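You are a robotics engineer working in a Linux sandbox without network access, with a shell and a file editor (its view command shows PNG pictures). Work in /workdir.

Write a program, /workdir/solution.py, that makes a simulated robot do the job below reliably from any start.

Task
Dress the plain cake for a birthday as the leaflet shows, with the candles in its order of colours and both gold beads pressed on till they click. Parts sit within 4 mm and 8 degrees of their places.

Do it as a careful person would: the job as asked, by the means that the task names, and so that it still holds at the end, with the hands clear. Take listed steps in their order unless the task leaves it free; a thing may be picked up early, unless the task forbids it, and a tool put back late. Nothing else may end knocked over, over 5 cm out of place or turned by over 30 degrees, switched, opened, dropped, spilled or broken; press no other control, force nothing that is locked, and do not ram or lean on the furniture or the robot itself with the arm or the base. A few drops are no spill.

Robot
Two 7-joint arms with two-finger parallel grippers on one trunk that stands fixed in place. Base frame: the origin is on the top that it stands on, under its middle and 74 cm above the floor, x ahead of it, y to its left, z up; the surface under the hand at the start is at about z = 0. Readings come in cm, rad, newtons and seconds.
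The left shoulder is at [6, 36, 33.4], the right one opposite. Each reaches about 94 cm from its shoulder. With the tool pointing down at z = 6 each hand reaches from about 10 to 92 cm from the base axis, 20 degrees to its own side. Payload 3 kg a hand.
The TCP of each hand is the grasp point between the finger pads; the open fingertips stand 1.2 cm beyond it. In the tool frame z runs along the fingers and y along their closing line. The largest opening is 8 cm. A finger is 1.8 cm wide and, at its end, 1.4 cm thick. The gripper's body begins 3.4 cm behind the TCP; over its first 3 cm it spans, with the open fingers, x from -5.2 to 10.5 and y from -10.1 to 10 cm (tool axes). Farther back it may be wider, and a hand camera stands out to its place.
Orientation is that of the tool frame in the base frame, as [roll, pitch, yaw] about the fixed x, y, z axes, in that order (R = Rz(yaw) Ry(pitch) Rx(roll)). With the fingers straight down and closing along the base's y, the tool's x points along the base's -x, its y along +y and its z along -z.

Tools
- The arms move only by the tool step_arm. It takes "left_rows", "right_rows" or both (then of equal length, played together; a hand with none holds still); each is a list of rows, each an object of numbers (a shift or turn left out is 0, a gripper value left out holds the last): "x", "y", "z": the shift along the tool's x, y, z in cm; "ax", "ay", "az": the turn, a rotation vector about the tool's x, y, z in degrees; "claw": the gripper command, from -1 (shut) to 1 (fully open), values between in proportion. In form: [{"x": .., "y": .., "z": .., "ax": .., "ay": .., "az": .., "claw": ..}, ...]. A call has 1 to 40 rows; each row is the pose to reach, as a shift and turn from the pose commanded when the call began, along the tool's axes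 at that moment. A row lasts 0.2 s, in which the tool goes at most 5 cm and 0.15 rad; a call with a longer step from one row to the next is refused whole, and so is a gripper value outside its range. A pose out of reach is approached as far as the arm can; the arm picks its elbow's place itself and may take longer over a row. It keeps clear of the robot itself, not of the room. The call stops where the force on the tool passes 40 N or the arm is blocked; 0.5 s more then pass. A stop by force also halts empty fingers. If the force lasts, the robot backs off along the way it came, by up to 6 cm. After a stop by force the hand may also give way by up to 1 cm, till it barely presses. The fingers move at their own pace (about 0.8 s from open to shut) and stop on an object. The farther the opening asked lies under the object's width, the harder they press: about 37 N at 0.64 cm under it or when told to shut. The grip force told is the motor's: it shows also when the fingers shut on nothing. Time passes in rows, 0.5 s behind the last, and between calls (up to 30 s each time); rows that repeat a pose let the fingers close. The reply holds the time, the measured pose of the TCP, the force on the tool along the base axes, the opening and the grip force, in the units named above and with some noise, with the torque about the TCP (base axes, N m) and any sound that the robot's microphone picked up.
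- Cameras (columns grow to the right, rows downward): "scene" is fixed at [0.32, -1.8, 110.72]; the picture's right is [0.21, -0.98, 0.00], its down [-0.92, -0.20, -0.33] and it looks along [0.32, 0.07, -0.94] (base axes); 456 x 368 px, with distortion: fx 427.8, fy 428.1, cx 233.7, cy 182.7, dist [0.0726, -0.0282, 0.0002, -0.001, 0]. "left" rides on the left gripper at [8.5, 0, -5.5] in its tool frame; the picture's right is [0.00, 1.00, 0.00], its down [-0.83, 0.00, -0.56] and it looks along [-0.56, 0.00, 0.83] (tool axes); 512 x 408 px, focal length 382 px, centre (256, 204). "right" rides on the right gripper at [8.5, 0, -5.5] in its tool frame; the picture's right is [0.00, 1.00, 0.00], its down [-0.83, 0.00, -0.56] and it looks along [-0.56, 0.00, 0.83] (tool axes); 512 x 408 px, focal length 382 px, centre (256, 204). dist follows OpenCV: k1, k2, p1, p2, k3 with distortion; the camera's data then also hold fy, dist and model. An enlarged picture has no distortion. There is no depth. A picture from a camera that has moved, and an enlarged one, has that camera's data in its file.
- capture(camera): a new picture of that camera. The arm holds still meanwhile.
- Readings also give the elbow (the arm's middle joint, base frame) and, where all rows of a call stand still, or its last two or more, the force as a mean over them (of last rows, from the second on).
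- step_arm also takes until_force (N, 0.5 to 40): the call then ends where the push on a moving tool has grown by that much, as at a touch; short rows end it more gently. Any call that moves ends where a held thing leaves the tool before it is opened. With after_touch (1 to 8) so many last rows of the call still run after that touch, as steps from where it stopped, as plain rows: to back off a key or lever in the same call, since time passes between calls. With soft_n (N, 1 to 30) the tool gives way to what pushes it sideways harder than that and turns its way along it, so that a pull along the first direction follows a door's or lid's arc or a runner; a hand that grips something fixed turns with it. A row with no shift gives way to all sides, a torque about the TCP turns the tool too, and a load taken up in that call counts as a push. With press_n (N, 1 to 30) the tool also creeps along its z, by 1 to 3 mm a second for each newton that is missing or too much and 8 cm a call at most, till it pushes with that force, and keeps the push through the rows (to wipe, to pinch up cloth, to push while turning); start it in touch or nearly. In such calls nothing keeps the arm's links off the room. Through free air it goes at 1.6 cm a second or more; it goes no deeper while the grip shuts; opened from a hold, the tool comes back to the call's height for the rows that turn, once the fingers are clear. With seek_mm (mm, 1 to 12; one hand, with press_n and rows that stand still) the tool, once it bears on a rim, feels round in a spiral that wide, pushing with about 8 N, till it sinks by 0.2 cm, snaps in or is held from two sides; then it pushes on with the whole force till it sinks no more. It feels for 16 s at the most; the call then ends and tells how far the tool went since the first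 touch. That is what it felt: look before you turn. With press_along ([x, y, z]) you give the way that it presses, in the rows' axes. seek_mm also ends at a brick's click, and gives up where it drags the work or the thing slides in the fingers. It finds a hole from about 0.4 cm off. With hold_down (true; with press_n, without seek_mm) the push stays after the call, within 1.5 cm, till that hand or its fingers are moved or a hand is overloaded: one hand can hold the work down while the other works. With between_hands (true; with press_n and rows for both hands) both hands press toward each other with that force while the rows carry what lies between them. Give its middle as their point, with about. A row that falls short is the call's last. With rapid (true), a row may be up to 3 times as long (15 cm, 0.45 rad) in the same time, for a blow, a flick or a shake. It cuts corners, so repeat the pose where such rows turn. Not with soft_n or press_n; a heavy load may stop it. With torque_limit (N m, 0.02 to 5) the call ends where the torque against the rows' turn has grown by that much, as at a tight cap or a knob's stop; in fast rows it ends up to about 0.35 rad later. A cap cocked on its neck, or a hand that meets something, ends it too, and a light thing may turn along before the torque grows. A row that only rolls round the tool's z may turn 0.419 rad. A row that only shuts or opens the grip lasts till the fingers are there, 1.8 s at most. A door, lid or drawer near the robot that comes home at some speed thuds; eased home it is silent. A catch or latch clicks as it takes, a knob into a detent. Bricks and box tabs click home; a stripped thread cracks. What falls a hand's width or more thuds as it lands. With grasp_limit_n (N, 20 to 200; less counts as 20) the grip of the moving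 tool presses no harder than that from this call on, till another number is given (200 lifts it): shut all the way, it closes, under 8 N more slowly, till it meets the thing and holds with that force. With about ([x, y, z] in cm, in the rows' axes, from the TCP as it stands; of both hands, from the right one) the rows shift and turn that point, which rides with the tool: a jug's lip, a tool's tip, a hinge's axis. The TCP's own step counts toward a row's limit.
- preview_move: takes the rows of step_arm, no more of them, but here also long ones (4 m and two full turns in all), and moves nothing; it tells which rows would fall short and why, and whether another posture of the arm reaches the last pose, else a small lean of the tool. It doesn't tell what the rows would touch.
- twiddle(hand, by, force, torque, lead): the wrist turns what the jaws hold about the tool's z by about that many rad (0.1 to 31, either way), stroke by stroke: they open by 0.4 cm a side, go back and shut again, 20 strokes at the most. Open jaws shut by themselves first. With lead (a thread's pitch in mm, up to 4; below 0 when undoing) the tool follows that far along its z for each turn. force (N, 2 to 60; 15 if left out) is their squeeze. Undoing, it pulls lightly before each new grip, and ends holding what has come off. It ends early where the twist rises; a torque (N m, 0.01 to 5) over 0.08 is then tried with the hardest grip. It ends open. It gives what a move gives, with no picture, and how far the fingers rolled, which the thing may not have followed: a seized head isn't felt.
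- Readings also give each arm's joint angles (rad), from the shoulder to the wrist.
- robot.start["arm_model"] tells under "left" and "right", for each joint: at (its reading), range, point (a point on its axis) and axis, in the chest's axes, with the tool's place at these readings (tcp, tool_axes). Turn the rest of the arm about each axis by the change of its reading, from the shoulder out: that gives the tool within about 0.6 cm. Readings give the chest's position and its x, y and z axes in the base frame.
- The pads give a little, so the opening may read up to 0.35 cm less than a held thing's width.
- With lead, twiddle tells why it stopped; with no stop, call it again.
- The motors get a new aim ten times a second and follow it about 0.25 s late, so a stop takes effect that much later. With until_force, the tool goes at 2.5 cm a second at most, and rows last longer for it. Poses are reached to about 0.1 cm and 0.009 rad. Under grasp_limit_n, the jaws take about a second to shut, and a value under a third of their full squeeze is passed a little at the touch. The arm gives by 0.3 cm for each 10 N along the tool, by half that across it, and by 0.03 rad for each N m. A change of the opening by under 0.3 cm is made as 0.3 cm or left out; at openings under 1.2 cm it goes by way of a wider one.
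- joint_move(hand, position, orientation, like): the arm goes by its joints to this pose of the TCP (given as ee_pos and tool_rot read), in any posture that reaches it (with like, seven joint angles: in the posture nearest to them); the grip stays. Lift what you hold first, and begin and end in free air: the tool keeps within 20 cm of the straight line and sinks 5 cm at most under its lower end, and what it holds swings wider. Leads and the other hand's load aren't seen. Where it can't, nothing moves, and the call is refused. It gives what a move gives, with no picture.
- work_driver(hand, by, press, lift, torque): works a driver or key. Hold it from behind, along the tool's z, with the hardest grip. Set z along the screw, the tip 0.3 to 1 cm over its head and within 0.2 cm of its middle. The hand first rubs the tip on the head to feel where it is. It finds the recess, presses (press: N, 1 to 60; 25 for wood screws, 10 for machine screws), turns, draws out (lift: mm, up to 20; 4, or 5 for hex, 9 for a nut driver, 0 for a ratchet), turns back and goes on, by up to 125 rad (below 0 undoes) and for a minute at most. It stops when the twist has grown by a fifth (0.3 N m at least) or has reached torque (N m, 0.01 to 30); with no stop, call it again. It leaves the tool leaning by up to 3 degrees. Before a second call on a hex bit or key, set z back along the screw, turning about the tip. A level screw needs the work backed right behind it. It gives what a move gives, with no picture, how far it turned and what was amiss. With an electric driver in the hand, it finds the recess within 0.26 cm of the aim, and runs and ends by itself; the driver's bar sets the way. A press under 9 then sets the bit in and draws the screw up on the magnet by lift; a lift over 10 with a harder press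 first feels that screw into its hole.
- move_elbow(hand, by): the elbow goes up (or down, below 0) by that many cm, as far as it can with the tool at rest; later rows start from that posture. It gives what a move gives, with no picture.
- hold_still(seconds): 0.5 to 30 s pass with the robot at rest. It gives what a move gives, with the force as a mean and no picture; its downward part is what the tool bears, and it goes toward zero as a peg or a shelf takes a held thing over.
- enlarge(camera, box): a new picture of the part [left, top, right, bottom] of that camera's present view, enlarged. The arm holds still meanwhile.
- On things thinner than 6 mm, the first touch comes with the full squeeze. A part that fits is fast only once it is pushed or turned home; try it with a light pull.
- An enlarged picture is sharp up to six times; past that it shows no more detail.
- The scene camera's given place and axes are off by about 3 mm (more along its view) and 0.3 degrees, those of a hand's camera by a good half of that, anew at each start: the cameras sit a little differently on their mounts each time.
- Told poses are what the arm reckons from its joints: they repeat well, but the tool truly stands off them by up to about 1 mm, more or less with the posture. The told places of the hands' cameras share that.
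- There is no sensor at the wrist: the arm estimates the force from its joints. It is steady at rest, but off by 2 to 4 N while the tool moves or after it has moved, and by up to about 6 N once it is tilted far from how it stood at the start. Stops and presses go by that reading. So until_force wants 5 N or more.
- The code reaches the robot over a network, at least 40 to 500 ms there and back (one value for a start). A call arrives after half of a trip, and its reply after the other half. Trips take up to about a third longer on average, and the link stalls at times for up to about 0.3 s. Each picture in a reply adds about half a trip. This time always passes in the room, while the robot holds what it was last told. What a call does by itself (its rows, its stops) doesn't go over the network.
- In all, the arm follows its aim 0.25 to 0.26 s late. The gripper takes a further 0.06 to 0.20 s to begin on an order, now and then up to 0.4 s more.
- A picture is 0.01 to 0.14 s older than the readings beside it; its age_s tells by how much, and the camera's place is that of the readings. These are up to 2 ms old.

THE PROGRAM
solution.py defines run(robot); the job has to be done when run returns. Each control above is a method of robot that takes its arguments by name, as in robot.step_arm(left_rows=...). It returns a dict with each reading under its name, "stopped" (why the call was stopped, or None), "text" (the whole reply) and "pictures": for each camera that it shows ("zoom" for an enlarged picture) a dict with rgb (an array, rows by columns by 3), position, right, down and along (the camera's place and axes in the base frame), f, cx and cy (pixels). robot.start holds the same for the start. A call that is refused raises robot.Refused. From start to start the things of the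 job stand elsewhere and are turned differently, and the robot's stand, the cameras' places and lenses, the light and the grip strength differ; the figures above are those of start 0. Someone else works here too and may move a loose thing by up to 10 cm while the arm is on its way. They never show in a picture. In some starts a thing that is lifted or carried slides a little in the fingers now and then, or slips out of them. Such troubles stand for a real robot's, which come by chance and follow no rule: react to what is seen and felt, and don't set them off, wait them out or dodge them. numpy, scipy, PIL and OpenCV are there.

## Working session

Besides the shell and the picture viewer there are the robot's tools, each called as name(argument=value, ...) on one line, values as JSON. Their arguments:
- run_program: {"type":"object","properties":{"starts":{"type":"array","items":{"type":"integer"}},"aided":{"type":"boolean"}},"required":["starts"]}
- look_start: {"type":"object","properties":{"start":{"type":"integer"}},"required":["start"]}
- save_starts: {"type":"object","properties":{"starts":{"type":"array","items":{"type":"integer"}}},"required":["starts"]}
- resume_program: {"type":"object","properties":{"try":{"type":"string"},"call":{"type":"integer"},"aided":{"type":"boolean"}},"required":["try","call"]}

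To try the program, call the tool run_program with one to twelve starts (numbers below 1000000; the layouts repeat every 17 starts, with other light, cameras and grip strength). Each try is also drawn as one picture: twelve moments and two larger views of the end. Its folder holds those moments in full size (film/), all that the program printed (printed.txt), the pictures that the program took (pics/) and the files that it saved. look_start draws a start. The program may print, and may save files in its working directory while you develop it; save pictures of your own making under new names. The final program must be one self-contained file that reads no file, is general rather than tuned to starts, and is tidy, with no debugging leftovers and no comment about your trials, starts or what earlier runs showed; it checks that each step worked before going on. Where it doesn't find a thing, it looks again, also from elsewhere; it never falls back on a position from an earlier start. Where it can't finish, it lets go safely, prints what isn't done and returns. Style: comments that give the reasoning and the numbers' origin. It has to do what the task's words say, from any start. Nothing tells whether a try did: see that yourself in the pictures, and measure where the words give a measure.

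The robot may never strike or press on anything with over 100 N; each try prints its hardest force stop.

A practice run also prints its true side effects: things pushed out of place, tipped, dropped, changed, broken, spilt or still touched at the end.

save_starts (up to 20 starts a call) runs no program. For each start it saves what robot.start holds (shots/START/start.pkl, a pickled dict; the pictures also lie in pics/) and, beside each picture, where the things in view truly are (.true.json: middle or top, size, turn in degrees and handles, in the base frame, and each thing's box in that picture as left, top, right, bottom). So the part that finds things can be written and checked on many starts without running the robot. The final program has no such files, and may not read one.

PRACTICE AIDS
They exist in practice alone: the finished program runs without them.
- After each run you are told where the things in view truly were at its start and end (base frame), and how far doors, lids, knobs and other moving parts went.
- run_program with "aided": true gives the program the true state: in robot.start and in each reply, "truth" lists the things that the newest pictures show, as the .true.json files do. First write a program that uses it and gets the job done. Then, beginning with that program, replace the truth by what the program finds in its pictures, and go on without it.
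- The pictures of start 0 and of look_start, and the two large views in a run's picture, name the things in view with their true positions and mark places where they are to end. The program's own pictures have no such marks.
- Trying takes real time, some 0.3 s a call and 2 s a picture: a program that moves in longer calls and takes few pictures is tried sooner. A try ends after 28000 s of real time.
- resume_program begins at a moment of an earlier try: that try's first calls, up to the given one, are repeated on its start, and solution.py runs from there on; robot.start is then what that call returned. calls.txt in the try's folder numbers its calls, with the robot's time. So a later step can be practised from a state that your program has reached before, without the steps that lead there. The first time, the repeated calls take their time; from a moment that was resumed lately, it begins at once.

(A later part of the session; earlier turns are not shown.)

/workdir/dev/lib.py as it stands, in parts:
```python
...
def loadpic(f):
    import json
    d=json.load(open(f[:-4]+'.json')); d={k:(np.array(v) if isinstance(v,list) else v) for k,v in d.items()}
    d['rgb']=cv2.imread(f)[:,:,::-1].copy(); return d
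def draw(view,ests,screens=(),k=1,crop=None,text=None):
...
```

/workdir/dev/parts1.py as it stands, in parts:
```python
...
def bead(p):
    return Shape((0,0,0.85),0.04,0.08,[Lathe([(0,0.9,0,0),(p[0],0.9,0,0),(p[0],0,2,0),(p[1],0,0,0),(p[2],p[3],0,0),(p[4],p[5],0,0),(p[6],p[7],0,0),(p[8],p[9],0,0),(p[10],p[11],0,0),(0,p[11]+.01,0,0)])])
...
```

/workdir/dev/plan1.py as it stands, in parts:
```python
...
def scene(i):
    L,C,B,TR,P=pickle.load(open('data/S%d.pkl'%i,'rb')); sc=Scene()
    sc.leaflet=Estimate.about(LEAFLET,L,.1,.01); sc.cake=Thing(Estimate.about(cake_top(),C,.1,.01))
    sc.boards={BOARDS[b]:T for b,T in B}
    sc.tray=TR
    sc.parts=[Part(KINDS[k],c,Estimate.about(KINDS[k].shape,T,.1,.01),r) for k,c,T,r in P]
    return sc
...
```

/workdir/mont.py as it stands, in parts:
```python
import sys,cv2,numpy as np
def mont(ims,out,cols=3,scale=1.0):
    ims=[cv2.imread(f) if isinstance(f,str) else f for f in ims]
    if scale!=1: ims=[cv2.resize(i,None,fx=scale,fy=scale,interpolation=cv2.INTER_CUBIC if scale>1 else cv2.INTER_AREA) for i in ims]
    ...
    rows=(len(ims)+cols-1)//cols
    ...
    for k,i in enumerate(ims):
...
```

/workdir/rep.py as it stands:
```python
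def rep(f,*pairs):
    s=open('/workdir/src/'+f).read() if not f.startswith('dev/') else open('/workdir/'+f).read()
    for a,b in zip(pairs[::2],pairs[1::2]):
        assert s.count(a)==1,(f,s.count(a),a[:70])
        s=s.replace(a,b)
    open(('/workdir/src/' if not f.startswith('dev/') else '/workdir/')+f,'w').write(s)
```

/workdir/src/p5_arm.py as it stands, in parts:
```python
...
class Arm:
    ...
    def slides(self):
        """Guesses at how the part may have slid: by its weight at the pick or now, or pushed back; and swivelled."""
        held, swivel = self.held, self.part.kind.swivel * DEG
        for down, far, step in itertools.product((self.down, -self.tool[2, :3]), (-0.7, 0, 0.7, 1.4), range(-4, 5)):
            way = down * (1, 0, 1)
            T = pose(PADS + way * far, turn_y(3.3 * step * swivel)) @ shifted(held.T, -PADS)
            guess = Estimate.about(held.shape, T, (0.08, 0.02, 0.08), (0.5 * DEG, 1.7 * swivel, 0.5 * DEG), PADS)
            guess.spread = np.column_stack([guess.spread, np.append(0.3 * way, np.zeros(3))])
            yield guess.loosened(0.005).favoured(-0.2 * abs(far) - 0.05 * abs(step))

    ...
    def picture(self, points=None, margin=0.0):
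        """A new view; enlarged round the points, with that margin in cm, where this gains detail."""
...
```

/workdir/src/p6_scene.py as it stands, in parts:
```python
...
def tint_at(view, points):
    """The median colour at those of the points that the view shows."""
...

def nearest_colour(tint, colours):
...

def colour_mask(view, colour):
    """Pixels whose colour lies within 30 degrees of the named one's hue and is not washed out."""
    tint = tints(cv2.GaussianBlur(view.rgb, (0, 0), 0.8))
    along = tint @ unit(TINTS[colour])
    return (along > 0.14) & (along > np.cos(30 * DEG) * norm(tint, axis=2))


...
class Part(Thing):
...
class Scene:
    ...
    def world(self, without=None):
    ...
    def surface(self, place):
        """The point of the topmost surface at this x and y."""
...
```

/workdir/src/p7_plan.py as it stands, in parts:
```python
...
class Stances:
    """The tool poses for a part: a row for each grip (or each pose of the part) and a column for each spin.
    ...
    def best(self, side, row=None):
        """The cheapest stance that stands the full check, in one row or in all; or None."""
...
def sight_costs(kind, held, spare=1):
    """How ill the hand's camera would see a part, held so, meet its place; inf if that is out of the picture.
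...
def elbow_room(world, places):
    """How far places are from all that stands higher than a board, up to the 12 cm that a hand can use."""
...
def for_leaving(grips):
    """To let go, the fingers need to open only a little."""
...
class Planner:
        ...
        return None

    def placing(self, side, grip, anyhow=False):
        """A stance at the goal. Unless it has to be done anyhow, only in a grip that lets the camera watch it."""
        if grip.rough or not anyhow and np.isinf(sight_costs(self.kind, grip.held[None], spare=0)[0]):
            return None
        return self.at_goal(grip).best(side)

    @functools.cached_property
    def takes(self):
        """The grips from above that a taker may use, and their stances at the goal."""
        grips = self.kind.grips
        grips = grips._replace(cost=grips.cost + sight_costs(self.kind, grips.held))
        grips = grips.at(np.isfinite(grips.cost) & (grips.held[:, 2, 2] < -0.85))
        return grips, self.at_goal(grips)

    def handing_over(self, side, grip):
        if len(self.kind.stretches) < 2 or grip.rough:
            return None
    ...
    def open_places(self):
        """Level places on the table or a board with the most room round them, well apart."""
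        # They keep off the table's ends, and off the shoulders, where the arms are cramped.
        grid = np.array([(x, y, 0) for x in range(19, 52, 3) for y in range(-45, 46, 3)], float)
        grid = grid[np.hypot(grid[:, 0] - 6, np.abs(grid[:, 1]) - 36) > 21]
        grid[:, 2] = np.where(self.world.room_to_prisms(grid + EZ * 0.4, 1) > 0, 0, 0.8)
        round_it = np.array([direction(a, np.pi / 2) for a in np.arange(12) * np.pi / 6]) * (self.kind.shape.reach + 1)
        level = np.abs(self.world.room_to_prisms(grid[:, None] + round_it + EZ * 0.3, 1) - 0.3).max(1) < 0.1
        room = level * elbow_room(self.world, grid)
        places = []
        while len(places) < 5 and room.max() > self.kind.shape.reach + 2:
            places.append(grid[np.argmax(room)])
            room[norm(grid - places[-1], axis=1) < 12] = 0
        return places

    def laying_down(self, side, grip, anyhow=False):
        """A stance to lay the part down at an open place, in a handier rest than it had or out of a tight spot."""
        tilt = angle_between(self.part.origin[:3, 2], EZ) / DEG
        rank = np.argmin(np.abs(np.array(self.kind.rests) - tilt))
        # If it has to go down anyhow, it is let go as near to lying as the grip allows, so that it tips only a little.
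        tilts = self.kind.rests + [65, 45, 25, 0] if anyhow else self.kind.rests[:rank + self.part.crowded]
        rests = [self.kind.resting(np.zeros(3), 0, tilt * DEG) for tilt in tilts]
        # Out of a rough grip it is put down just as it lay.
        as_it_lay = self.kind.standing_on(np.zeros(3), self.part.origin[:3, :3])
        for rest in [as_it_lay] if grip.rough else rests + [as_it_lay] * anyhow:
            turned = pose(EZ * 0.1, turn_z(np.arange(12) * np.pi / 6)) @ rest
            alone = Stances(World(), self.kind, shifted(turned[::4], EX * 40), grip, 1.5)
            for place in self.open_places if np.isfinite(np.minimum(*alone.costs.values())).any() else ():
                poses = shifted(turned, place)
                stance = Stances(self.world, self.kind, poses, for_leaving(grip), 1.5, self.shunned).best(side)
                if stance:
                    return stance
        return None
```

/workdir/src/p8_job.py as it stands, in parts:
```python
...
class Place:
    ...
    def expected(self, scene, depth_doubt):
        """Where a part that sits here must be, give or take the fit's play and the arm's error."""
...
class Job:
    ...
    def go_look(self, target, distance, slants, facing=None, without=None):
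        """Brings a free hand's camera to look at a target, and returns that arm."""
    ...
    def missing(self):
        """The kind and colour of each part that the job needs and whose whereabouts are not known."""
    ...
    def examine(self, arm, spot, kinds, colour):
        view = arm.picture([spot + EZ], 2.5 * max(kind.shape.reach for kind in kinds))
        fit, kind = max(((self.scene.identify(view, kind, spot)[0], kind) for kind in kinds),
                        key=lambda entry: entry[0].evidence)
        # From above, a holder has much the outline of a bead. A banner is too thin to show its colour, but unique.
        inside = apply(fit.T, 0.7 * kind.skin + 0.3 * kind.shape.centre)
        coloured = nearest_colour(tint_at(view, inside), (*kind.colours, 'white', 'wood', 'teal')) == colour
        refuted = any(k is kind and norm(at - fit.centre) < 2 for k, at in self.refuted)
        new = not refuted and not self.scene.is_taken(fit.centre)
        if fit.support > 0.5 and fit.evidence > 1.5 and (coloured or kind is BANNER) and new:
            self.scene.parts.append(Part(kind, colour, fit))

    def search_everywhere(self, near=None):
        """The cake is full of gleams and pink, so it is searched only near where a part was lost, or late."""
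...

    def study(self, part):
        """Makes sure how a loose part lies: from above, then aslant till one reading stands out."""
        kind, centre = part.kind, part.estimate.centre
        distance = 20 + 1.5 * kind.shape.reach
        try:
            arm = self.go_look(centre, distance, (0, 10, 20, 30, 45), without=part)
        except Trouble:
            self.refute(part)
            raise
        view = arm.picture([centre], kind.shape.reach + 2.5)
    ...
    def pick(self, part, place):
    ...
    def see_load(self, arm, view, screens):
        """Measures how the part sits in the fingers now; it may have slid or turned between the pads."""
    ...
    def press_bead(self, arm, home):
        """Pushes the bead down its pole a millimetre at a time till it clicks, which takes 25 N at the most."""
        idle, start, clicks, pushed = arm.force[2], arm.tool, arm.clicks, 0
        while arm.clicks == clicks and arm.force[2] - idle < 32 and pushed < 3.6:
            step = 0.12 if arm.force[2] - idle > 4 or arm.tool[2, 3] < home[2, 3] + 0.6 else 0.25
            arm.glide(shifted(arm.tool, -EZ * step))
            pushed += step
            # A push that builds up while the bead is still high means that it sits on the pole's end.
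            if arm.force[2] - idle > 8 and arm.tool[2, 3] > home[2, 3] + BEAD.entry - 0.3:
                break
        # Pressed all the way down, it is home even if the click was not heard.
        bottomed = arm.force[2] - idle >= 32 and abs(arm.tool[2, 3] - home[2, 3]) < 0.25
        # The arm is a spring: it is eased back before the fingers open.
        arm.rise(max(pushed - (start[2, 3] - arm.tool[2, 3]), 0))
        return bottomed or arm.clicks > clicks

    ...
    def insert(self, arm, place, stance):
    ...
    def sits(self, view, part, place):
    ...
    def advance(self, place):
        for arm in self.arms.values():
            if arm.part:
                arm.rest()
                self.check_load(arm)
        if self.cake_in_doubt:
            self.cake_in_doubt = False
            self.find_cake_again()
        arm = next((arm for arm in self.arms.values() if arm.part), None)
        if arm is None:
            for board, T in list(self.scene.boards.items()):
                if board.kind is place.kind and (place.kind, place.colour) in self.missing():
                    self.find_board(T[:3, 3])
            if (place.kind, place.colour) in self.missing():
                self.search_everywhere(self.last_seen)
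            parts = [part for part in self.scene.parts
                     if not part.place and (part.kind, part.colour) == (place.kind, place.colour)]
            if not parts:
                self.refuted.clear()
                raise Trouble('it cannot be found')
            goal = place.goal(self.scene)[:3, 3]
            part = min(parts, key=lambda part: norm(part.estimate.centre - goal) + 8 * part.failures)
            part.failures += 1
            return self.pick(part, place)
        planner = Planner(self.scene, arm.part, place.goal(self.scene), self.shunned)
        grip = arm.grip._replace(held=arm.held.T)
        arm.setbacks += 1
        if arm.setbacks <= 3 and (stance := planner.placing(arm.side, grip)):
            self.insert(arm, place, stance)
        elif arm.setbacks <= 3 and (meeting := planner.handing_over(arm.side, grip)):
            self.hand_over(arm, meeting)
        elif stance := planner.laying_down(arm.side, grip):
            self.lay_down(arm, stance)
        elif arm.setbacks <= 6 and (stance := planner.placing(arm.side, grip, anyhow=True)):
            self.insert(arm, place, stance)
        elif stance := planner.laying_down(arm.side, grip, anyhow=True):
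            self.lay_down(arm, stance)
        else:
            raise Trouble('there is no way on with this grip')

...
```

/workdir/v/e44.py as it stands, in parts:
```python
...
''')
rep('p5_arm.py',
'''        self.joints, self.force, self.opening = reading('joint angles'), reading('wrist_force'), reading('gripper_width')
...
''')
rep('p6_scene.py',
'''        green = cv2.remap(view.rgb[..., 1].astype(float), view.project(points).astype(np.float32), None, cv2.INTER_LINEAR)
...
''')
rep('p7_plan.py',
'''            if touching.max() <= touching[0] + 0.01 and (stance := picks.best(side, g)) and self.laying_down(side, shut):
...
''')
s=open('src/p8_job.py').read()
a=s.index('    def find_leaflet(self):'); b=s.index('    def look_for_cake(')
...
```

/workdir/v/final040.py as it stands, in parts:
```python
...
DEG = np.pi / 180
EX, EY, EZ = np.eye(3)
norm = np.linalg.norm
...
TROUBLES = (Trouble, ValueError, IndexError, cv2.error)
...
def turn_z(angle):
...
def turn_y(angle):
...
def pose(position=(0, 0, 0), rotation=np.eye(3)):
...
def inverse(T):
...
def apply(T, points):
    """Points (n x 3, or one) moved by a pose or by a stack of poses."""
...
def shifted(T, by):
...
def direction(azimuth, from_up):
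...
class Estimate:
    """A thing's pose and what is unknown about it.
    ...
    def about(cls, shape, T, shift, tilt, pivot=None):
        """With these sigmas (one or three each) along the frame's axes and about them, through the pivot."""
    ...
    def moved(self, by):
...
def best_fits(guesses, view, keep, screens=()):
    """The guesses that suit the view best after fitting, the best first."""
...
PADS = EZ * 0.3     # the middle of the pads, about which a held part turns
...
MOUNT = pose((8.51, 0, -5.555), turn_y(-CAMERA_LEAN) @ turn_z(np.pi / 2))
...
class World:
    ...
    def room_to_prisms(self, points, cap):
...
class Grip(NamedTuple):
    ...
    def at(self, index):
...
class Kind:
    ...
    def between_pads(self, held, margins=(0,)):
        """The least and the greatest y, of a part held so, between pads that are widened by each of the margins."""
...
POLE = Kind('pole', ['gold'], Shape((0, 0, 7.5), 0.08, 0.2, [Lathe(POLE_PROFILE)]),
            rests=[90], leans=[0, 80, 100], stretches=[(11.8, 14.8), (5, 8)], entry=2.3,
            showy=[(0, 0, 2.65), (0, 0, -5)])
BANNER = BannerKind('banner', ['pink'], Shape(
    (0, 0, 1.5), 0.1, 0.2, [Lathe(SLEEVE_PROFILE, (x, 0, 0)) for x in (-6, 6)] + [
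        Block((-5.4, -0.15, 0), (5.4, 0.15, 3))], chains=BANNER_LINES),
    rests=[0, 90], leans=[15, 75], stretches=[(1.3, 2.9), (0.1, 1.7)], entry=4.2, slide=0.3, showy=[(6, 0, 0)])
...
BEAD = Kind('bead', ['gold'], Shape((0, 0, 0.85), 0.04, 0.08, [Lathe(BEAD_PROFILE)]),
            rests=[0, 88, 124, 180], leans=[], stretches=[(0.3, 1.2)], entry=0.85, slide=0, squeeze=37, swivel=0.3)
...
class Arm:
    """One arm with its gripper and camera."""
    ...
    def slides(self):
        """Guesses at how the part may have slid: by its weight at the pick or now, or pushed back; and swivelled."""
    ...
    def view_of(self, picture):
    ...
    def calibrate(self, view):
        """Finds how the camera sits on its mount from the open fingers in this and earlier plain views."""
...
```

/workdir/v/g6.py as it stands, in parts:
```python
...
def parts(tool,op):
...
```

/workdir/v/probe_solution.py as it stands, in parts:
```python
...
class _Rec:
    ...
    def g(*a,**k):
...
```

```bash
cd /workdir; for s in 201 202 203 204 205 206 208 209 210 211; do echo "== $s $(tail -1 runs/040_start$s/calls.txt)"; uniq -c runs/040_start$s/printed.txt; done
```

```text
== 201 655 1015.6 s hold_still
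      1 banner: the banner is no longer where it was
      1 The cake is dressed.
== 202 742 1358.9 s hold_still
      1 holder 5: there is no way to take the holder
      1 The cake is dressed.
== 203 735 1125.7 s hold_still
      1 right pole: it did not go in
      1 bead on the left pole: the bead has moved
      1 bead on the left pole: the bead is no longer where it was
      1 bead on the left pole: its place is not where it was
      1 The cake is dressed.
== 204 1076 1837.5 s hold_still
      1 holder 4: there is no way to take the holder
      1 holder 1: the holder is no longer where it was
      2 holder 5: the holder is no longer where it was
      1 holder 5: it cannot be found
      1 The cake is dressed.
== 205 808 1209.5 s hold_still
      1 left pole: the pole slipped out of the hand
      1 holder 4: there is no way to take the holder
      1 green candle: the left hand needs a new plan
      1 The cake is dressed.
== 206 667 960.4 s hold_still
      1 bead on the right pole: it did not go in
      1 bead on the right pole: the right hand needs a new plan
      1 holder 2: it did not go in
      1 The cake is dressed.
== 208 886 1490.2 s hold_still
      1 bead on the right pole: there is no way to take the bead
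      2 holder 4: there is no way to take the holder
      5 purple candle: the left arm has no free way
      1 The cake is dressed.
== 209 641 1037.8 s hold_still
      1 holder 3: there is no way to take the holder
      1 The cake is dressed.
== 210 752 1232.1 s hold_still
      2 holder 3: there is no way to take the holder
      1 The cake is dressed.
== 211 684 1312.1 s hold_still
      2 banner: the banner is no longer where it was
      1 purple candle: it is not seen to sit right
      1 The cake is dressed.
```

View /workdir/runs/040_start208/film.png

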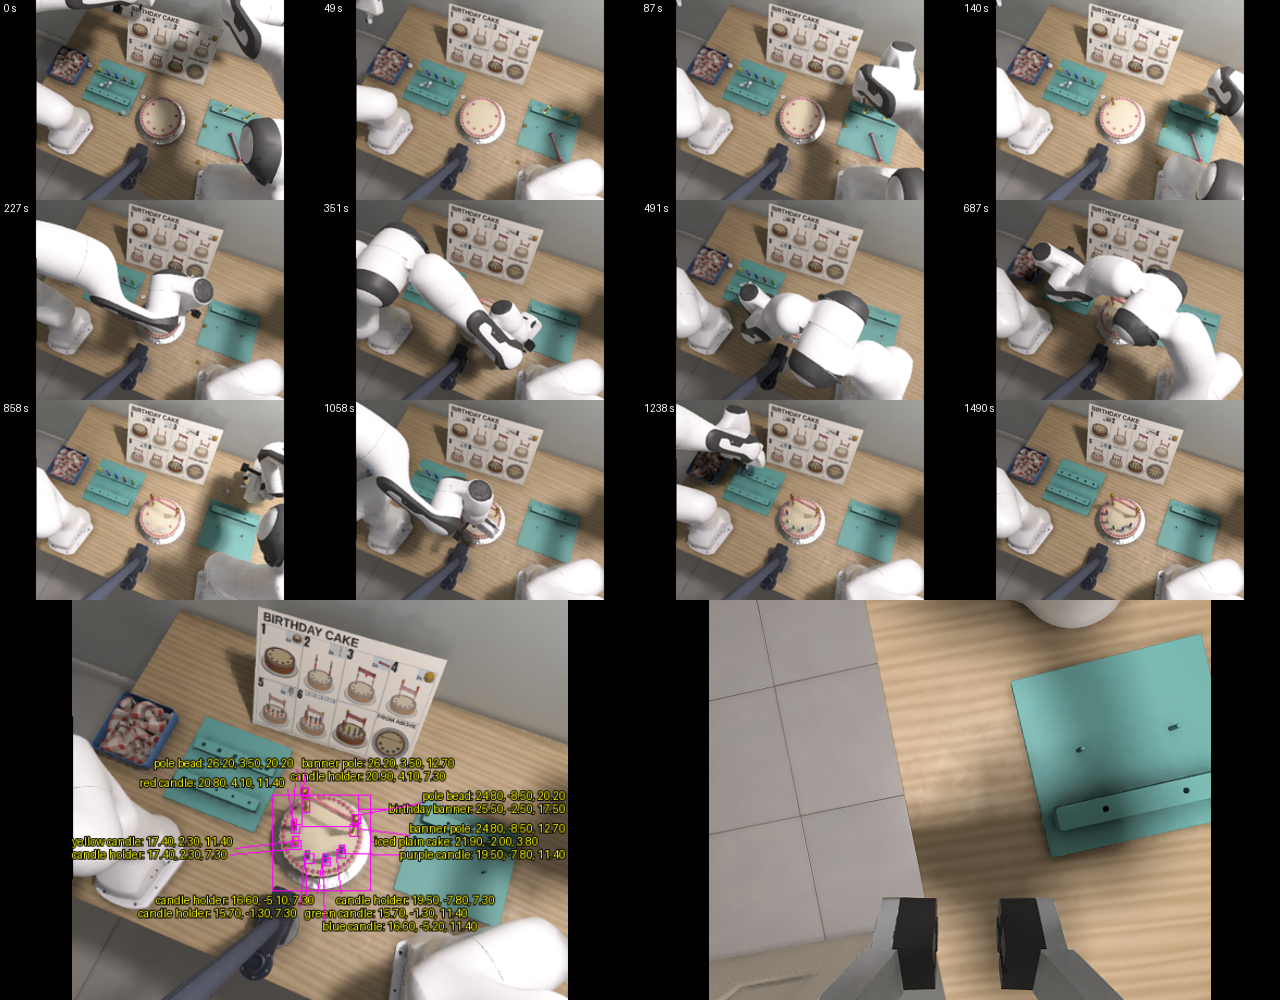

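```bash
cd /workdir; cat dev/cases.py | head -60; sed -n 120,252p src/p3_body.py
```

```text
from lib import *
import glob,types
KINDS={k.name:k for k in (POLE,BANNER,BEAD,HOLDER,CANDLE)}
def cases(pattern='*',what=None):
    for f in sorted(glob.glob('/workdir/data/C%s.pkl'%pattern)):
        for c in pickle.load(open(f,'rb')):
            c['run']=f.split('/C')[-1][:-4]
            if what is None or c['what'] in what: yield c
def case(run,what,n): return next(c for c in cases(run,[what]) if c['n']>=n)
def shape_of(k):
    if isinstance(k,int): return BOARDS[k].shape
    if isinstance(k,str): return globals()[k].shape if k.lower() in KINDS else globals()[k]
    return Shape((0,0,-5),1,1,[Block(*b) for b in k])
def screens_of(l): return [(shape_of(k),T) for k,T in l]
def view_of(v): return View(cv2.imread(v['file'])[:,:,::-1].copy(),v['camera'],v['f'],v['middle'],screens_of(v['screens']))
def job_of(d):
    sc=Scene((0.3,-1.8,110.7)); sc.leaflet=Estimate.about(LEAFLET,d['leaflet'],.1,.01); sc.cake=Thing(Estimate.about(cake_top(),d['cake'],.05,.005),EZ); sc.tray=d['tray']
    sc.boards={BOARDS[i]:T for i,T in d['boards'].items()}; sc.barred=[b for b in d['barred'] if isinstance(b,tuple) and np.shape(b[1])==(7,)]
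    job=Job.__new__(Job); job.scene=sc; job.lay_out(CANDLE_COLOURS); job.shunned=[]
    for k,c,T,r,pl,origin,crowded,failures in d['parts']:
        p=Part(KINDS[k],c,Estimate.about(KINDS[k].shape,T,.05,.01),r); p.origin,p.crowded,p.failures=origin,crowded,failures; sc.parts.append(p)
        for q in job.places:
            if q.name==pl: q.part,p.place=p,q
    return job
def nearest(truth,c): return min((t for t in truth if 'centre' in t),key=lambda t:norm(np.array(t['centre'])-c))

def holding(c):
    """job, side, part, grip (held as measured), place of an 'advance' case"""
    job=job_of(c['scene']); side,a=next((s,a) for s,a in c['scene']['arms'].items() if a['part']); k,col,origin,crowded=a['part']
    part=Part(KINDS[k],col,Estimate.about(KINDS[k].shape,origin,.05,.01)); part.crowded=crowded
    return job,side,part,Grip(*a['grip'])._replace(held=a['held']),next(p for p in job.places if p.name==c['place'])
    return norm(points[0] - points[1], axis=1).max()


def postures(side, tools, count):
    """For each tool pose, joint angles that reach it and their costs (inf where there are none).

    The arm has one joint to spare, so the last one is stepped through count values and the rest follow in closed form.
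    """
    q7 = np.linspace(LOWEST[6], HIGHEST[6], count) * SENSE[side][6]
    R6 = tools[..., None, :3, :3] @ turn_z(-q7)
    to_wrist = tools[..., None, :3, 3] - R6 @ WRIST - SHOULDER[side]
    seen = np.einsum('...ij,...i->...j', R6, to_wrist)
    a, b, span = norm(UPPER_ARM), norm(FOREARM), norm(to_wrist, axis=-1)
    with np.errstate(invalid='ignore'):
        q4 = np.arccos((span ** 2 - a * a - b * b) / (2 * a * b)) + np.arcsin(8.25 / a) + np.arcsin(8.25 / b)
        folded = turn_y(-q4) @ UPPER_ARM + FOREARM
        roll = np.arcsin(-seen[..., 1] / folded[..., 0])
    # The robot keeps a wrist some 25 cm, and the last link some 21 cm, off the other arm's shoulder.
    near = ((to_wrist + SHOULDER[side], 28), (tools[..., None, :3, 3] - 18 * tools[..., None, :3, 2], 25))
    crossing = sum(0.5 * np.maximum(least - norm(point - SHOULDER[OTHER[side]], axis=-1), 0) for point, least in near)
    found = []
    for q5 in (roll, np.copysign(np.pi, roll) - roll):
        q6 = np.arctan2(folded[..., 0] * np.cos(q5), folded[..., 2]) - np.arctan2(seen[..., 0], seen[..., 2])
        R3 = R6 @ turn_y(-q6) @ turn_z(-q5) @ turn_y(-q4)
        way = np.where(R3[..., 2, 0] < 0, 1, -1)
        q1, q3 = (np.arctan2(way * y, way * x) for y, x in ((R3[..., 1, 2], R3[..., 0, 2]),
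                                                            (R3[..., 2, 1], -R3[..., 2, 0])))
        q2 = way * np.arccos(np.clip(R3[..., 2, 2], -1, 1))
        q = np.stack([q1, q2, q3, q4, q5, (q6 + 1.8) % (2 * np.pi) - 1.8, q7 + 0 * q1], -1) * SENSE[side]
        spare = np.minimum(q - LOWEST, HIGHEST - q)
        # Far from the stops, little twisted, the elbow high and the wrist well off the shoulder.
        cost = (0.06 / np.maximum(spare, 0.01)).sum(-1) + 0.08 * (q1 ** 2 + q3 ** 2 + q5 ** 2)
        cost += 0.02 * (a - R3[..., 2, :] @ UPPER_ARM) + 0.05 * np.maximum(32 - span, 0) * (1 + q5 ** 2)
        found.append((q, np.where((spare > 0.08).all(-1) & (span > 22), cost + crossing, np.inf)))
    return np.concatenate([q for q, _ in found], -2), np.concatenate([cost for _, cost in found], -1)


def posture_costs(side, tools):
    """The cost of the best posture for each tool pose; nearly equal poses are worked out once."""
    keys = np.round(tools[:, :3].reshape(-1, 12) / np.tile([0.05, 0.05, 0.05, 3], 3))
    _, first, index = np.unique(keys, axis=0, return_index=True, return_inverse=True)
    return postures(side, tools[first], 48)[1].min(-1)[index.ravel()]


def posture_near(side, tool, joints):
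    """The posture for a tool pose that lies nearest to these joint angles, or None."""
    q, cost = postures(side, tool, 300)
    q, cost = q[np.isfinite(cost)], cost[np.isfinite(cost)]
    return q[np.argmin(norm(q - joints, axis=1) + 0.1 * cost)] if len(q) else None


class Prism:
    """A box with rounded upright edges; with the full radius, a cylinder."""

    def __init__(self, T, low, high, radius=0.0):
        self.middle = T @ pose(np.add(low, high) / 2)
        self.back = inverse(self.middle).astype(np.float32)
        self.half, self.radius = np.subtract(high, low).astype(np.float32) / 2, radius
        ends = apply(T, corners(low, high))
        self.low, self.high = ends.min(0), ends.max(0)

    def distance(self, points):
        """Less than 0 inside."""
        def from_corner(a, b):
            return np.hypot(np.maximum(a, 0), np.maximum(b, 0)) + np.minimum(np.maximum(a, b), 0)

        x, y, z = (np.abs(points @ self.back[:3, :3].T + self.back[:3, 3]) - self.half).T
        return from_corner(from_corner(x + self.radius, y + self.radius) - self.radius, z)


class World:
    """What is in the way: the table (z = 0), prisms, balls, and the (side, posture) pairs that the robot has refused.

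    Rooms are told up to a cap.
    """

    def __init__(self, prisms=(), balls=(), barred=()):
        self.prisms, self.balls, self.barred = list(prisms), np.reshape(balls, (-1, 4)), list(barred)

    def __add__(self, other):
        return World(self.prisms + other.prisms, np.vstack([self.balls, other.balls]), self.barred + other.barred)

    def off_barred(self, side, joints):
        """How far (rad) postures are from each barred one of that arm."""
        return norm(joints[..., None, :] - np.reshape([q for s, q in self.barred if s == side], (-1, 7)), axis=-1)

    def allows(self, side, joints):
        return (self.off_barred(side, joints) > 0.5).all(-1)

    def room_to_prisms(self, points, cap):
        flat = points.reshape(-1, 3)
        room, low, high = np.minimum(flat[:, 2], cap), flat.min(0) - cap, flat.max(0) + cap
        for prism in self.prisms:
            if (prism.low < high).all() and (prism.high > low).all():
                near = np.flatnonzero(flat[:, 2] < prism.high[2] + cap)
                room[near] = np.minimum(room[near], prism.distance(flat[near]))
        return room.reshape(points.shape[:-1])

    def room(self, points, cap):
        """How far points are from everything."""
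        to_balls = norm(points[..., None, :] - self.balls[:, :3], axis=-1) - self.balls[:, 3]
        return np.minimum(self.room_to_prisms(points, cap), to_balls.min(-1, initial=cap))

    def ball_room(self, balls, cap):
        return (self.room(balls[..., :3], cap + balls[..., 3].max()) - balls[..., 3]).min(-1)

    def hand_room(self, tools, openings, cap):
        """For each tool pose: the room between fingertips and surfaces, and that everywhere else."""
        tools, rooms = tools.astype(np.float32), np.full((2, len(tools)), -9.0)
        openings = np.broadcast_to(openings, len(tools)).astype(np.float32)[:, None]
        heights = tools[:, 2, :3] @ HAND_OUTLINE[:, :3].T + tools[:, 2, 3:]
        heights += tools[:, 2, 1:2] * openings / 2 * HAND_OUTLINE[:, 3]
        above = np.flatnonzero(heights.min(1) > -0.4)
        for i in np.array_split(above, len(above) // 200 + 1) if len(above) else ():
            points = hand_points(tools[i], openings[i])
            room = self.room_to_prisms(points, cap + 1) - HAND_OUTLINE[:, 4]
            gaps = np.maximum(points.min((0, 1)) - self.balls[:, :3], self.balls[:, :3] - points.max((0, 1)))
            balls = self.balls[gaps.max(1) < self.balls[:, 3] + cap + 1].astype(np.float32)
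            to_balls = room_to_hand(apply(inverse(tools[i]).astype(np.float32), balls[:, :3]), openings[i])
            rooms[0, i] = room[:, ON_TIPS].min(1)
            rooms[1, i] = np.min([room[:, ~ON_TIPS].min(1), (to_balls - balls[:, 3]).min(1, initial=cap),
                                  room_to_shoulders(points)], 0)
        return np.minimum(rooms, cap)

    def in_sight(self, eye, point, beyond):
        """Whether the line from the eye is free up to that far before the point."""
        return self.room(along_line(point + unit(eye - point) * beyond, eye, 0.5), 1).min() > 0.2


def hand_world(tool, opening):
    return World([Prism(tool, low, high) for low, high in hand_boxes(opening)])
```

```bash
cd /workdir; cp -r src v/src040; cat > v/fix41.py <<'EOF'
import sys; sys.path.insert(0,'/workdir')
from rep import rep
rep('p5_arm.py','''        held, swivel = self.held, self.part.kind.swivel * DEG
        for down, far, step in itertools.product((self.down, -self.tool[2, :3]), (-0.7, 0, 0.7, 1.4), range(-4, 5)):
            way = down * (1, 0, 1)
            T = pose(PADS + way * far, turn_y(3.3 * step * swivel)) @ shifted(held.T, -PADS)
''','''        held, kind, swivel = self.held, self.part.kind, self.part.kind.swivel * DEG
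        for down, far, step in itertools.product((self.down, -self.tool[2, :3]), 0.7 * np.arange(-1, 7), range(-4, 5)):
            way = down * (1, 0, 1)
            T = pose(PADS + way * far, turn_y(3.3 * step * swivel)) @ shifted(held.T, -PADS)
            # A long part may slide a long way, but some of it is still between the pads.
            if far > 1.5 and np.diff(kind.between_pads(T), axis=0) < self.opening / 2:
                continue
''')
rep('p7_plan.py','''    @functools.cached_property
    def open_places(self):
''','''    def is_level(self, points):
        """For each row of points, whether all of them lie on an open surface."""
        return np.abs(self.world.room_to_prisms(points + EZ * 0.3, 1) - 0.3).max(1) < 0.1

    @functools.cached_property
    def open_places(self):
''','''        round_it = np.array([direction(a, np.pi / 2) for a in np.arange(12) * np.pi / 6]) * (self.kind.shape.reach + 1)
        level = np.abs(self.world.room_to_prisms(grid[:, None] + round_it + EZ * 0.3, 1) - 0.3).max(1) < 0.1
        room = level * elbow_room(self.world, grid)
        places = []
        while len(places) < 5 and room.max() > self.kind.shape.reach + 2:
''','''        round_it = np.array([direction(a, np.pi / 2) for a in np.arange(12) * np.pi / 6])
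        # A long part that finds no place level all round it may still lie along a strip.
        room = sum(self.is_level(grid[:, None] + round_it * radius) for radius in (2, self.kind.shape.reach + 1))
        room = room * self.is_level(grid[:, None] + round_it * 2) * elbow_room(self.world, grid)
        places = []
        while len(places) < 5 and room.max() > 7:
''','''    def laying_down(self, side, grip, anyhow=False):
        """A stance to lay the part down at an open place, in a handier rest than it had or out of a tight spot."""
''','''    def laying_down(self, side, grip, afresh=False, anyhow=False):
        """A stance to lay the part down at an open place, in a handier rest than it had.

        Out of a tight spot, or to be gripped afresh, the same rest will do.
        """
''','''self.kind.rests[:rank + self.part.crowded]''','''self.kind.rests[:rank + (self.part.crowded or afresh)]''',
'''        for rest in [as_it_lay] if grip.rough else rests + [as_it_lay] * anyhow:
            turned = pose(EZ * 0.1, turn_z(np.arange(12) * np.pi / 6)) @ rest
''','''        rests = [as_it_lay] if grip.rough else rests + [as_it_lay] * anyhow
        # A part that has been pushed up between the pads cannot be brought quite down.
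        for rest, height in itertools.product(rests, (0.1, 0.6, 1.3)[:3 if anyhow else 1 + afresh]):
            turned = pose(EZ * height, turn_z(np.arange(12) * np.pi / 6)) @ rest
''','''                poses = shifted(turned, place)
                stance = Stances(self.world, self.kind, poses, for_leaving(grip), 1.5, self.shunned).best(side)
''','''                poses = shifted(turned, place)
                under = apply(poses, self.kind.shape.box) * (1, 1, 0) + EZ * place[2]
                under = np.linspace(under, place, 5, axis=1).reshape(len(poses), -1, 3)
                free = self.is_level(under) & [elbow_room(self.world, points).min() > 2 for points in under]
                stance = Stances(self.world, self.kind, poses, for_leaving(grip), 1.5, self.shunned, free).best(side)
''')
rep('p8_job.py','''            # A push that builds up while the bead is still high means that it sits on the pole's end.
            if arm.force[2] - idle > 8 and arm.tool[2, 3] > home[2, 3] + BEAD.entry - 0.3:
''','''            # The bead slides freely till it is home, and the pole then sinks a millimetre a newton. So a push that
            # builds up any higher means that the bead sits on the pole's end, and more would turn it in the fingers.
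            if arm.force[2] - idle > 7 and arm.tool[2, 3] > home[2, 3] - 0.05:
''','''        # From above, a holder has much the outline of a bead. A banner is too thin to show its colour, but unique.
        inside = apply(fit.T, 0.7 * kind.skin + 0.3 * kind.shape.centre)
        coloured = nearest_colour(tint_at(view, inside), (*kind.colours, 'white', 'wood', 'teal')) == colour
''','','''        if fit.support > 0.5 and fit.evidence > 1.5 and (coloured or kind is BANNER) and new:
''','''        # From above, a holder has much the outline of a bead.
        if fit.support > 0.5 and fit.evidence > 1.5 and has_colour(view, kind, fit.T, colour) and new:
''','''    def study(self, part):
''','''    def is_filled(self, place):
        """Looks whether a part that has gone missing has slid into its place by itself."""
        part = Part(place.kind, place.colour, place.expected(self.scene, 0.2))
        # Till the picture tells, the arms have to keep clear of it.
        self.scene.parts.append(part)
        try:
            arm = self.go_look(part.estimate.centre, 34, (45, 35, 55), without=part)
            view = arm.picture(apply(part.estimate.T, part.kind.shape.box), 1.5)
            if (self.sits(view, part, place) and part.estimate.support > 0.5
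                    and has_colour(view, part.kind, part.estimate.T, part.colour)):
                place.part, part.place = part, place
        finally:
            if not place.part:
                self.scene.parts.remove(part)
        return place.part is part

    def study(self, part):
''','''            if (place.kind, place.colour) in self.missing():
                self.search_everywhere(self.last_seen)
''','''            if (place.kind, place.colour) in self.missing():
                self.search_everywhere(self.last_seen)
''','''        if arm is None:
            for board''','''        if arm is None:
            with contextlib.suppress(*TROUBLES):
                if (place.kind, place.colour) in self.missing() and self.is_filled(place):
                    return
            for board''','''        elif arm.setbacks <= 3 and (meeting''','''        elif arm.setbacks <= 4 and (meeting''',
'''        elif stance := planner.laying_down(arm.side, grip):
''','''        elif stance := planner.laying_down(arm.side, grip, afresh=arm.setbacks > 3):
''')
rep('p6_scene.py','''def colour_mask(view, colour):
''','''def has_colour(view, kind, T, colour):
    """Whether a part at this pose shows that colour. A banner is too thin to show its own, but it is unique."""
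    inside = apply(T, 0.7 * kind.skin + 0.3 * kind.shape.centre)
    return kind is BANNER or nearest_colour(tint_at(view, inside), (*kind.colours, 'white', 'wood', 'teal')) == colour


def colour_mask(view, colour):
''')
EOF
python3 v/fix41.py && python3 build.py dev && cat build.py | head -30
```

```text
2639 lines
import sys,glob
s=''.join(open(f).read() for f in sorted(glob.glob('/workdir/src/p*.py')))
if 'dev' in sys.argv: s+='\n\n'+open('/workdir/dev/hooks.py').read()
for a in sys.argv[1:]:
    if a.endswith('.py'): s+='\n\n'+open(a).read()
compile(s,'solution.py','exec')
open('/workdir/solution.py','w').write(s); print(s.count('\n'),'lines')
```

```bash
cd /workdir; cat > v/fix42.py <<'EOF'
import sys; sys.path.insert(0,'/workdir')
from rep import rep
rep('p7_plan.py','''        # A long part that finds no place level all round it may still lie along a strip.
        room = sum(self.is_level(grid[:, None] + round_it * radius) for radius in (2, self.kind.shape.reach + 1))
        room = room * self.is_level(grid[:, None] + round_it * 2) * elbow_room(self.world, grid)
''','''        near, all_round = (self.is_level(grid[:, None] + round_it * far) for far in (2, self.kind.shape.reach + 1))
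        # A long part that finds no place level all round it may still lie along a strip.
        room = near * (1 + all_round) * elbow_room(self.world, grid)
''')
EOF
python3 v/fix42.py; cat > v/a200.py <<'EOF'
import sys; sys.path.insert(0,'/workdir/dev')
from lib import *
P='/workdir/runs/040_start200/pics/'
def mkarm(side,names):
    a=Arm.__new__(Arm); a.side=side; a.mount,a.finger_views=MOUNT,[]; a.opening=8; a.part=None
    for n in names:
        v=a.view_of(loadpic(P+n+'.png')); a.plain=v; a.calibrate(v)
    return a
a=mkarm('right',['000_right','009_right','014_right','031_right'])
a.opening=0.55
v=a.view_of(loadpic(P+'101_right.png'))
G=POLE.grips
gs=[Estimate.about(POLE.shape,T,(0.06,0.02,0.06),np.array([.5,3,.5])*DEG,PADS).moved(a.tool) for T in G.held if (a.tool@T)[2,2]>0.98]
f=best_fits(gs,v,5)[0]; T0=inverse(a.tool)@f.T; g=G.at(np.argmin(norm(G.held-T0,axis=(1,2)))); print(f.support,T0[:3,3],T0[:3,2],g.held[:3,3],g.held[:3,2])
job=Job.__new__(Job); ims=[]
for n in ('101_right','138_right','148_right','158_right','169_right','178_right'):
    v=a.view_of(loadpic(P+n+'.png'))
    a.part=Part(POLE,'gold',f); a.grip=g; a.down=-a.tool[2,:3]
    a.held=Estimate.about(POLE.shape,g.held,(0.06,0.02,0.06),np.array([.5,3,.5])*DEG,PADS)
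    t=time.time(); r=job.see_load(a,v,[]); print(n,r,round(a.held.support,2),a.held.T[:3,3],a.held.T[:3,2],len(list(a.slides())),round(time.time()-t,1),sight_costs(POLE,a.held.T[None],0))
    ims.append(draw(v,a.held.moved(a.tool)))
cv2.imwrite('/tmp/m.png',np.vstack([np.hstack(ims[:3]),np.hstack(ims[3:6])]))
EOF
python3 v/a200.py; ls data/C*.pkl | tr '\n' ' '
```

```text
0.6261994986985258 [ 2.282  0.014 14.069] [-0.175 -0.001 -0.985] [ 2.31   0.    14.098] [-0.174  0.    -0.985]
101_right True 0.63 [ 2.283  0.014 14.069] [-0.175 -0.001 -0.985] 72 0.5 [0.232]
138_right True 0.7 [ 5.738 -0.048 15.024] [-0.358  0.003 -0.934] 72 0.5 [inf]
148_right True 0.68 [ 5.798 -0.041 15.007] [-0.363  0.003 -0.932] 72 0.4 [inf]
158_right True 0.6 [ 6.649 -0.179 14.355] [-0.436  0.012 -0.9  ] 72 0.5 [inf]
169_right True 0.69 [ 5.882 -0.006 15.082] [-0.377  0.    -0.926] 72 0.5 [inf]
178_right True 0.66 [ 5.712  0.008 15.068] [-0.356 -0.    -0.934] 72 0.4 [inf]
data/C029_start0.pkl data/C029_start12.pkl data/C029_start7.pkl data/C030_start1.pkl data/C030_start2.pkl data/C030_start3.pkl data/C030_start5.pkl data/C030_start6.pkl data/C030_start7.pkl data/C030_start8.pkl data/C032_start10.pkl data/C032_start11.pkl data/C032_start13.pkl data/C032_start14.pkl data/C032_start15.pkl data/C032_start16.pkl data/C032_start2.pkl data/C032_start4.pkl data/C032_start9.pkl data/C34.pkl data/C36.pkl data/C37.pkl data/C41.pkl data/C45.pkl 
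```

View /tmp/m.png

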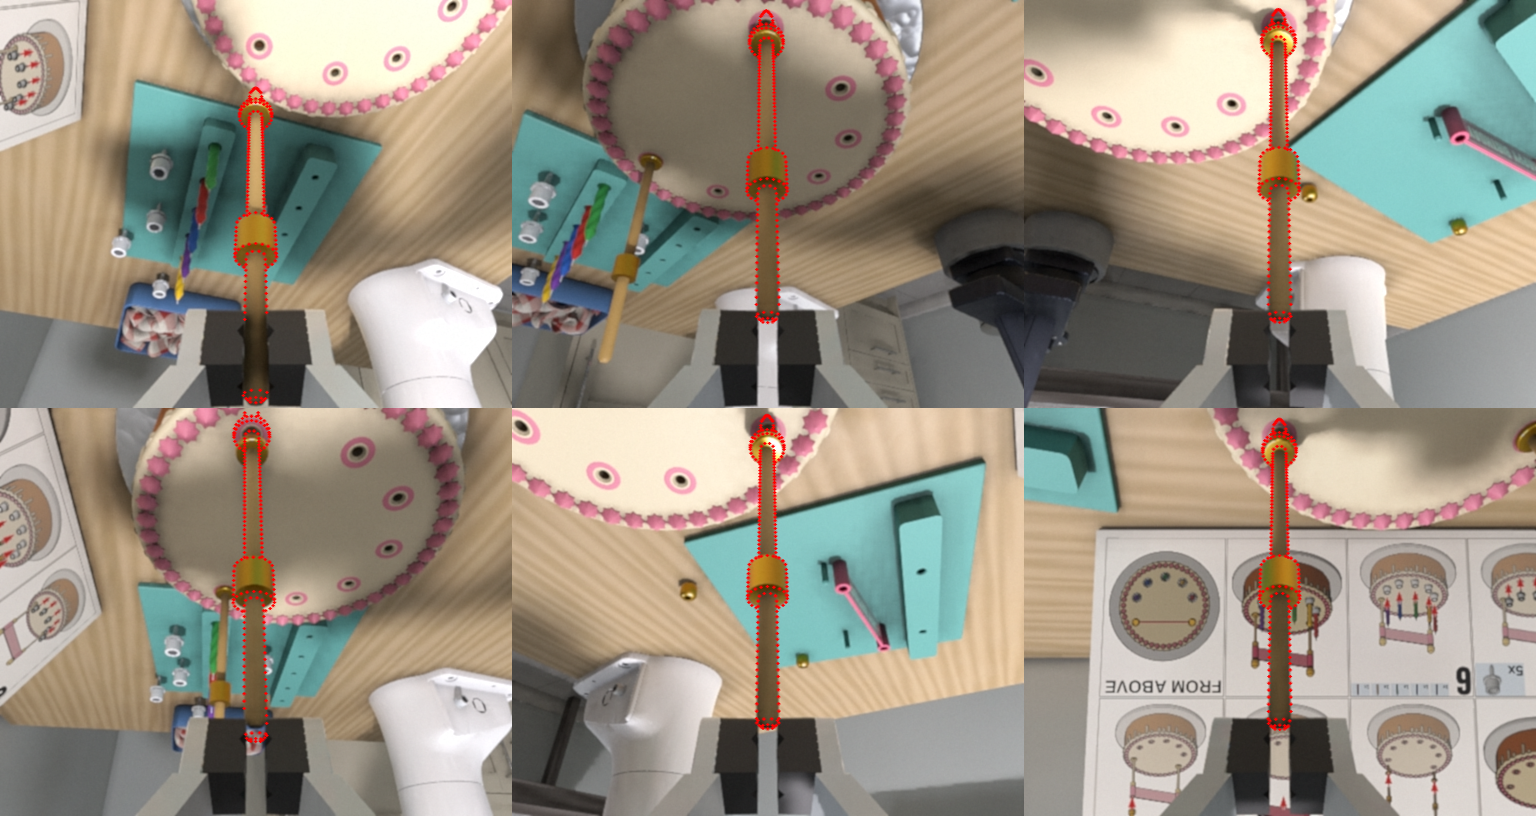

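```bash
cd /workdir; cat > v/a200.py <<'EOF'
import sys; sys.path.insert(0,'/workdir/dev')
from lib import *
P='/workdir/runs/040_start200/pics/'
def mkarm(side,names):
    a=Arm.__new__(Arm); a.side=side; a.mount,a.finger_views=MOUNT,[]; a.opening=8; a.part=None
    for n in names:
        v=a.view_of(loadpic(P+n+'.png')); a.plain=v; a.calibrate(v)
    return a
a=mkarm('right',['000_right','009_right','014_right','031_right'])
for n in ('123_zoom','125_right','138_right'):
    v=a.view_of(loadpic(P+n+'.png')); print(n,a.tool[:3,3],a.tool[2,:3]); 
    if n=='125_right': pick=shifted(a.tool,-EZ*3.5)
a.opening=0.55
G=POLE.grips
ids=[i for i,T in enumerate(G.held) if (pick@T)[2,2]>0.995]
for i in ids: print(i,G.held[i][:3,3],G.held[i][:3,2],(pick@G.held[i])[:3,3],apply(G.held[i],EZ*15))
i=min(ids,key=lambda i:abs((pick@G.held[i])[2,3]-0.9)); g=G.at(i); print(i)
job=Job.__new__(Job); ims=[]
for n in ('138_right','148_right','158_right','169_right','178_right'):
    v=a.view_of(loadpic(P+n+'.png'))
    a.part=Part(POLE,'gold',Estimate.about(POLE.shape,pick,.1,.1)); a.grip=g; a.down=-pick[2,:3]
    a.held=Estimate.about(POLE.shape,g.held,(0.06,0.02,0.06),np.array([.5,3,.5])*DEG,PADS)
    t=time.time(); r=job.see_load(a,v,[]); print(n,r,round(a.held.support,2),a.held.T[:3,3],a.held.T[:3,2],apply(a.held.T,EZ*15),len(list(a.slides())),round(time.time()-t,1),sight_costs(POLE,a.held.T[None],0))
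    ims.append(draw(v,a.held.moved(a.tool)))
cv2.imwrite('/tmp/m.png',np.hstack(ims[:3]))
EOF
python3 v/a200.py
```

```text
123_zoom [ 41.037 -35.854  19.724] [-0.35   0.004 -0.937]
125_right [ 40.828 -35.641  17.323] [-0.327  0.001 -0.945]
138_right [39.125 -6.716 22.454] [-0.34   0.002 -0.941]
135 [ 4.549  0.    13.498] [-0.342  0.    -0.94 ] [ 40.721 -35.596  -0.421] [-0.581  0.    -0.597]
136 [ 5.449  0.    14.298] [-0.342  0.    -0.94 ] [ 41.218 -35.912  -1.471] [0.319 0.    0.203]
137 [ 4.249  0.    14.198] [-0.342  0.    -0.94 ] [ 40.288 -35.322  -0.984] [-0.881  0.     0.103]
138 [ 4.549  0.    12.198] [-0.342  0.    -0.94 ] [ 41.081 -35.822   0.808] [-0.581  0.    -1.897]
139 [ 4.949  0.    14.198] [-0.342  0.    -0.94 ] [ 40.847 -35.676  -1.213] [-0.181  0.     0.103]
140 [ 5.349  0.    14.198] [-0.342  0.    -0.94 ] [ 41.166 -35.879  -1.344] [0.219 0.    0.103]
141 [ 4.349  0.    14.098] [-0.342  0.    -0.94 ] [ 40.395 -35.39   -0.922] [-0.781  0.     0.003]
142 [ 4.949  0.    14.298] [-0.342  0.    -0.94 ] [ 40.819 -35.659  -1.308] [-0.181  0.     0.203]
143 [ 4.849  0.    13.798] [-0.342  0.    -0.94 ] [ 40.878 -35.695  -0.802] [-0.281  0.    -0.297]
144 [ 5.149  0.    13.798] [-0.342  0.    -0.94 ] [ 41.117 -35.847  -0.9  ] [ 0.019  0.    -0.297]
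138
138_right True 0.7 [ 5.73  -0.048 14.954] [-0.356  0.003 -0.934] [0.388 0.001 0.938] 72 0.5 [inf]
148_right True 0.66 [ 5.783 -0.039 14.942] [-0.36   0.003 -0.933] [ 0.38  -0.001  0.949] 72 0.5 [inf]
158_right True 0.67 [ 5.756 -0.175 14.969] [-0.357  0.011 -0.934] [ 0.394 -0.003  0.961] 72 0.5 [inf]
169_right True 0.68 [ 5.898 -0.005 14.901] [-0.368  0.    -0.93 ] [0.383 0.001 0.952] 72 0.5 [inf]
178_right True 0.65 [ 5.682  0.008 15.003] [-0.353 -0.    -0.936] [0.382 0.001 0.971] 72 0.5 [inf]
```

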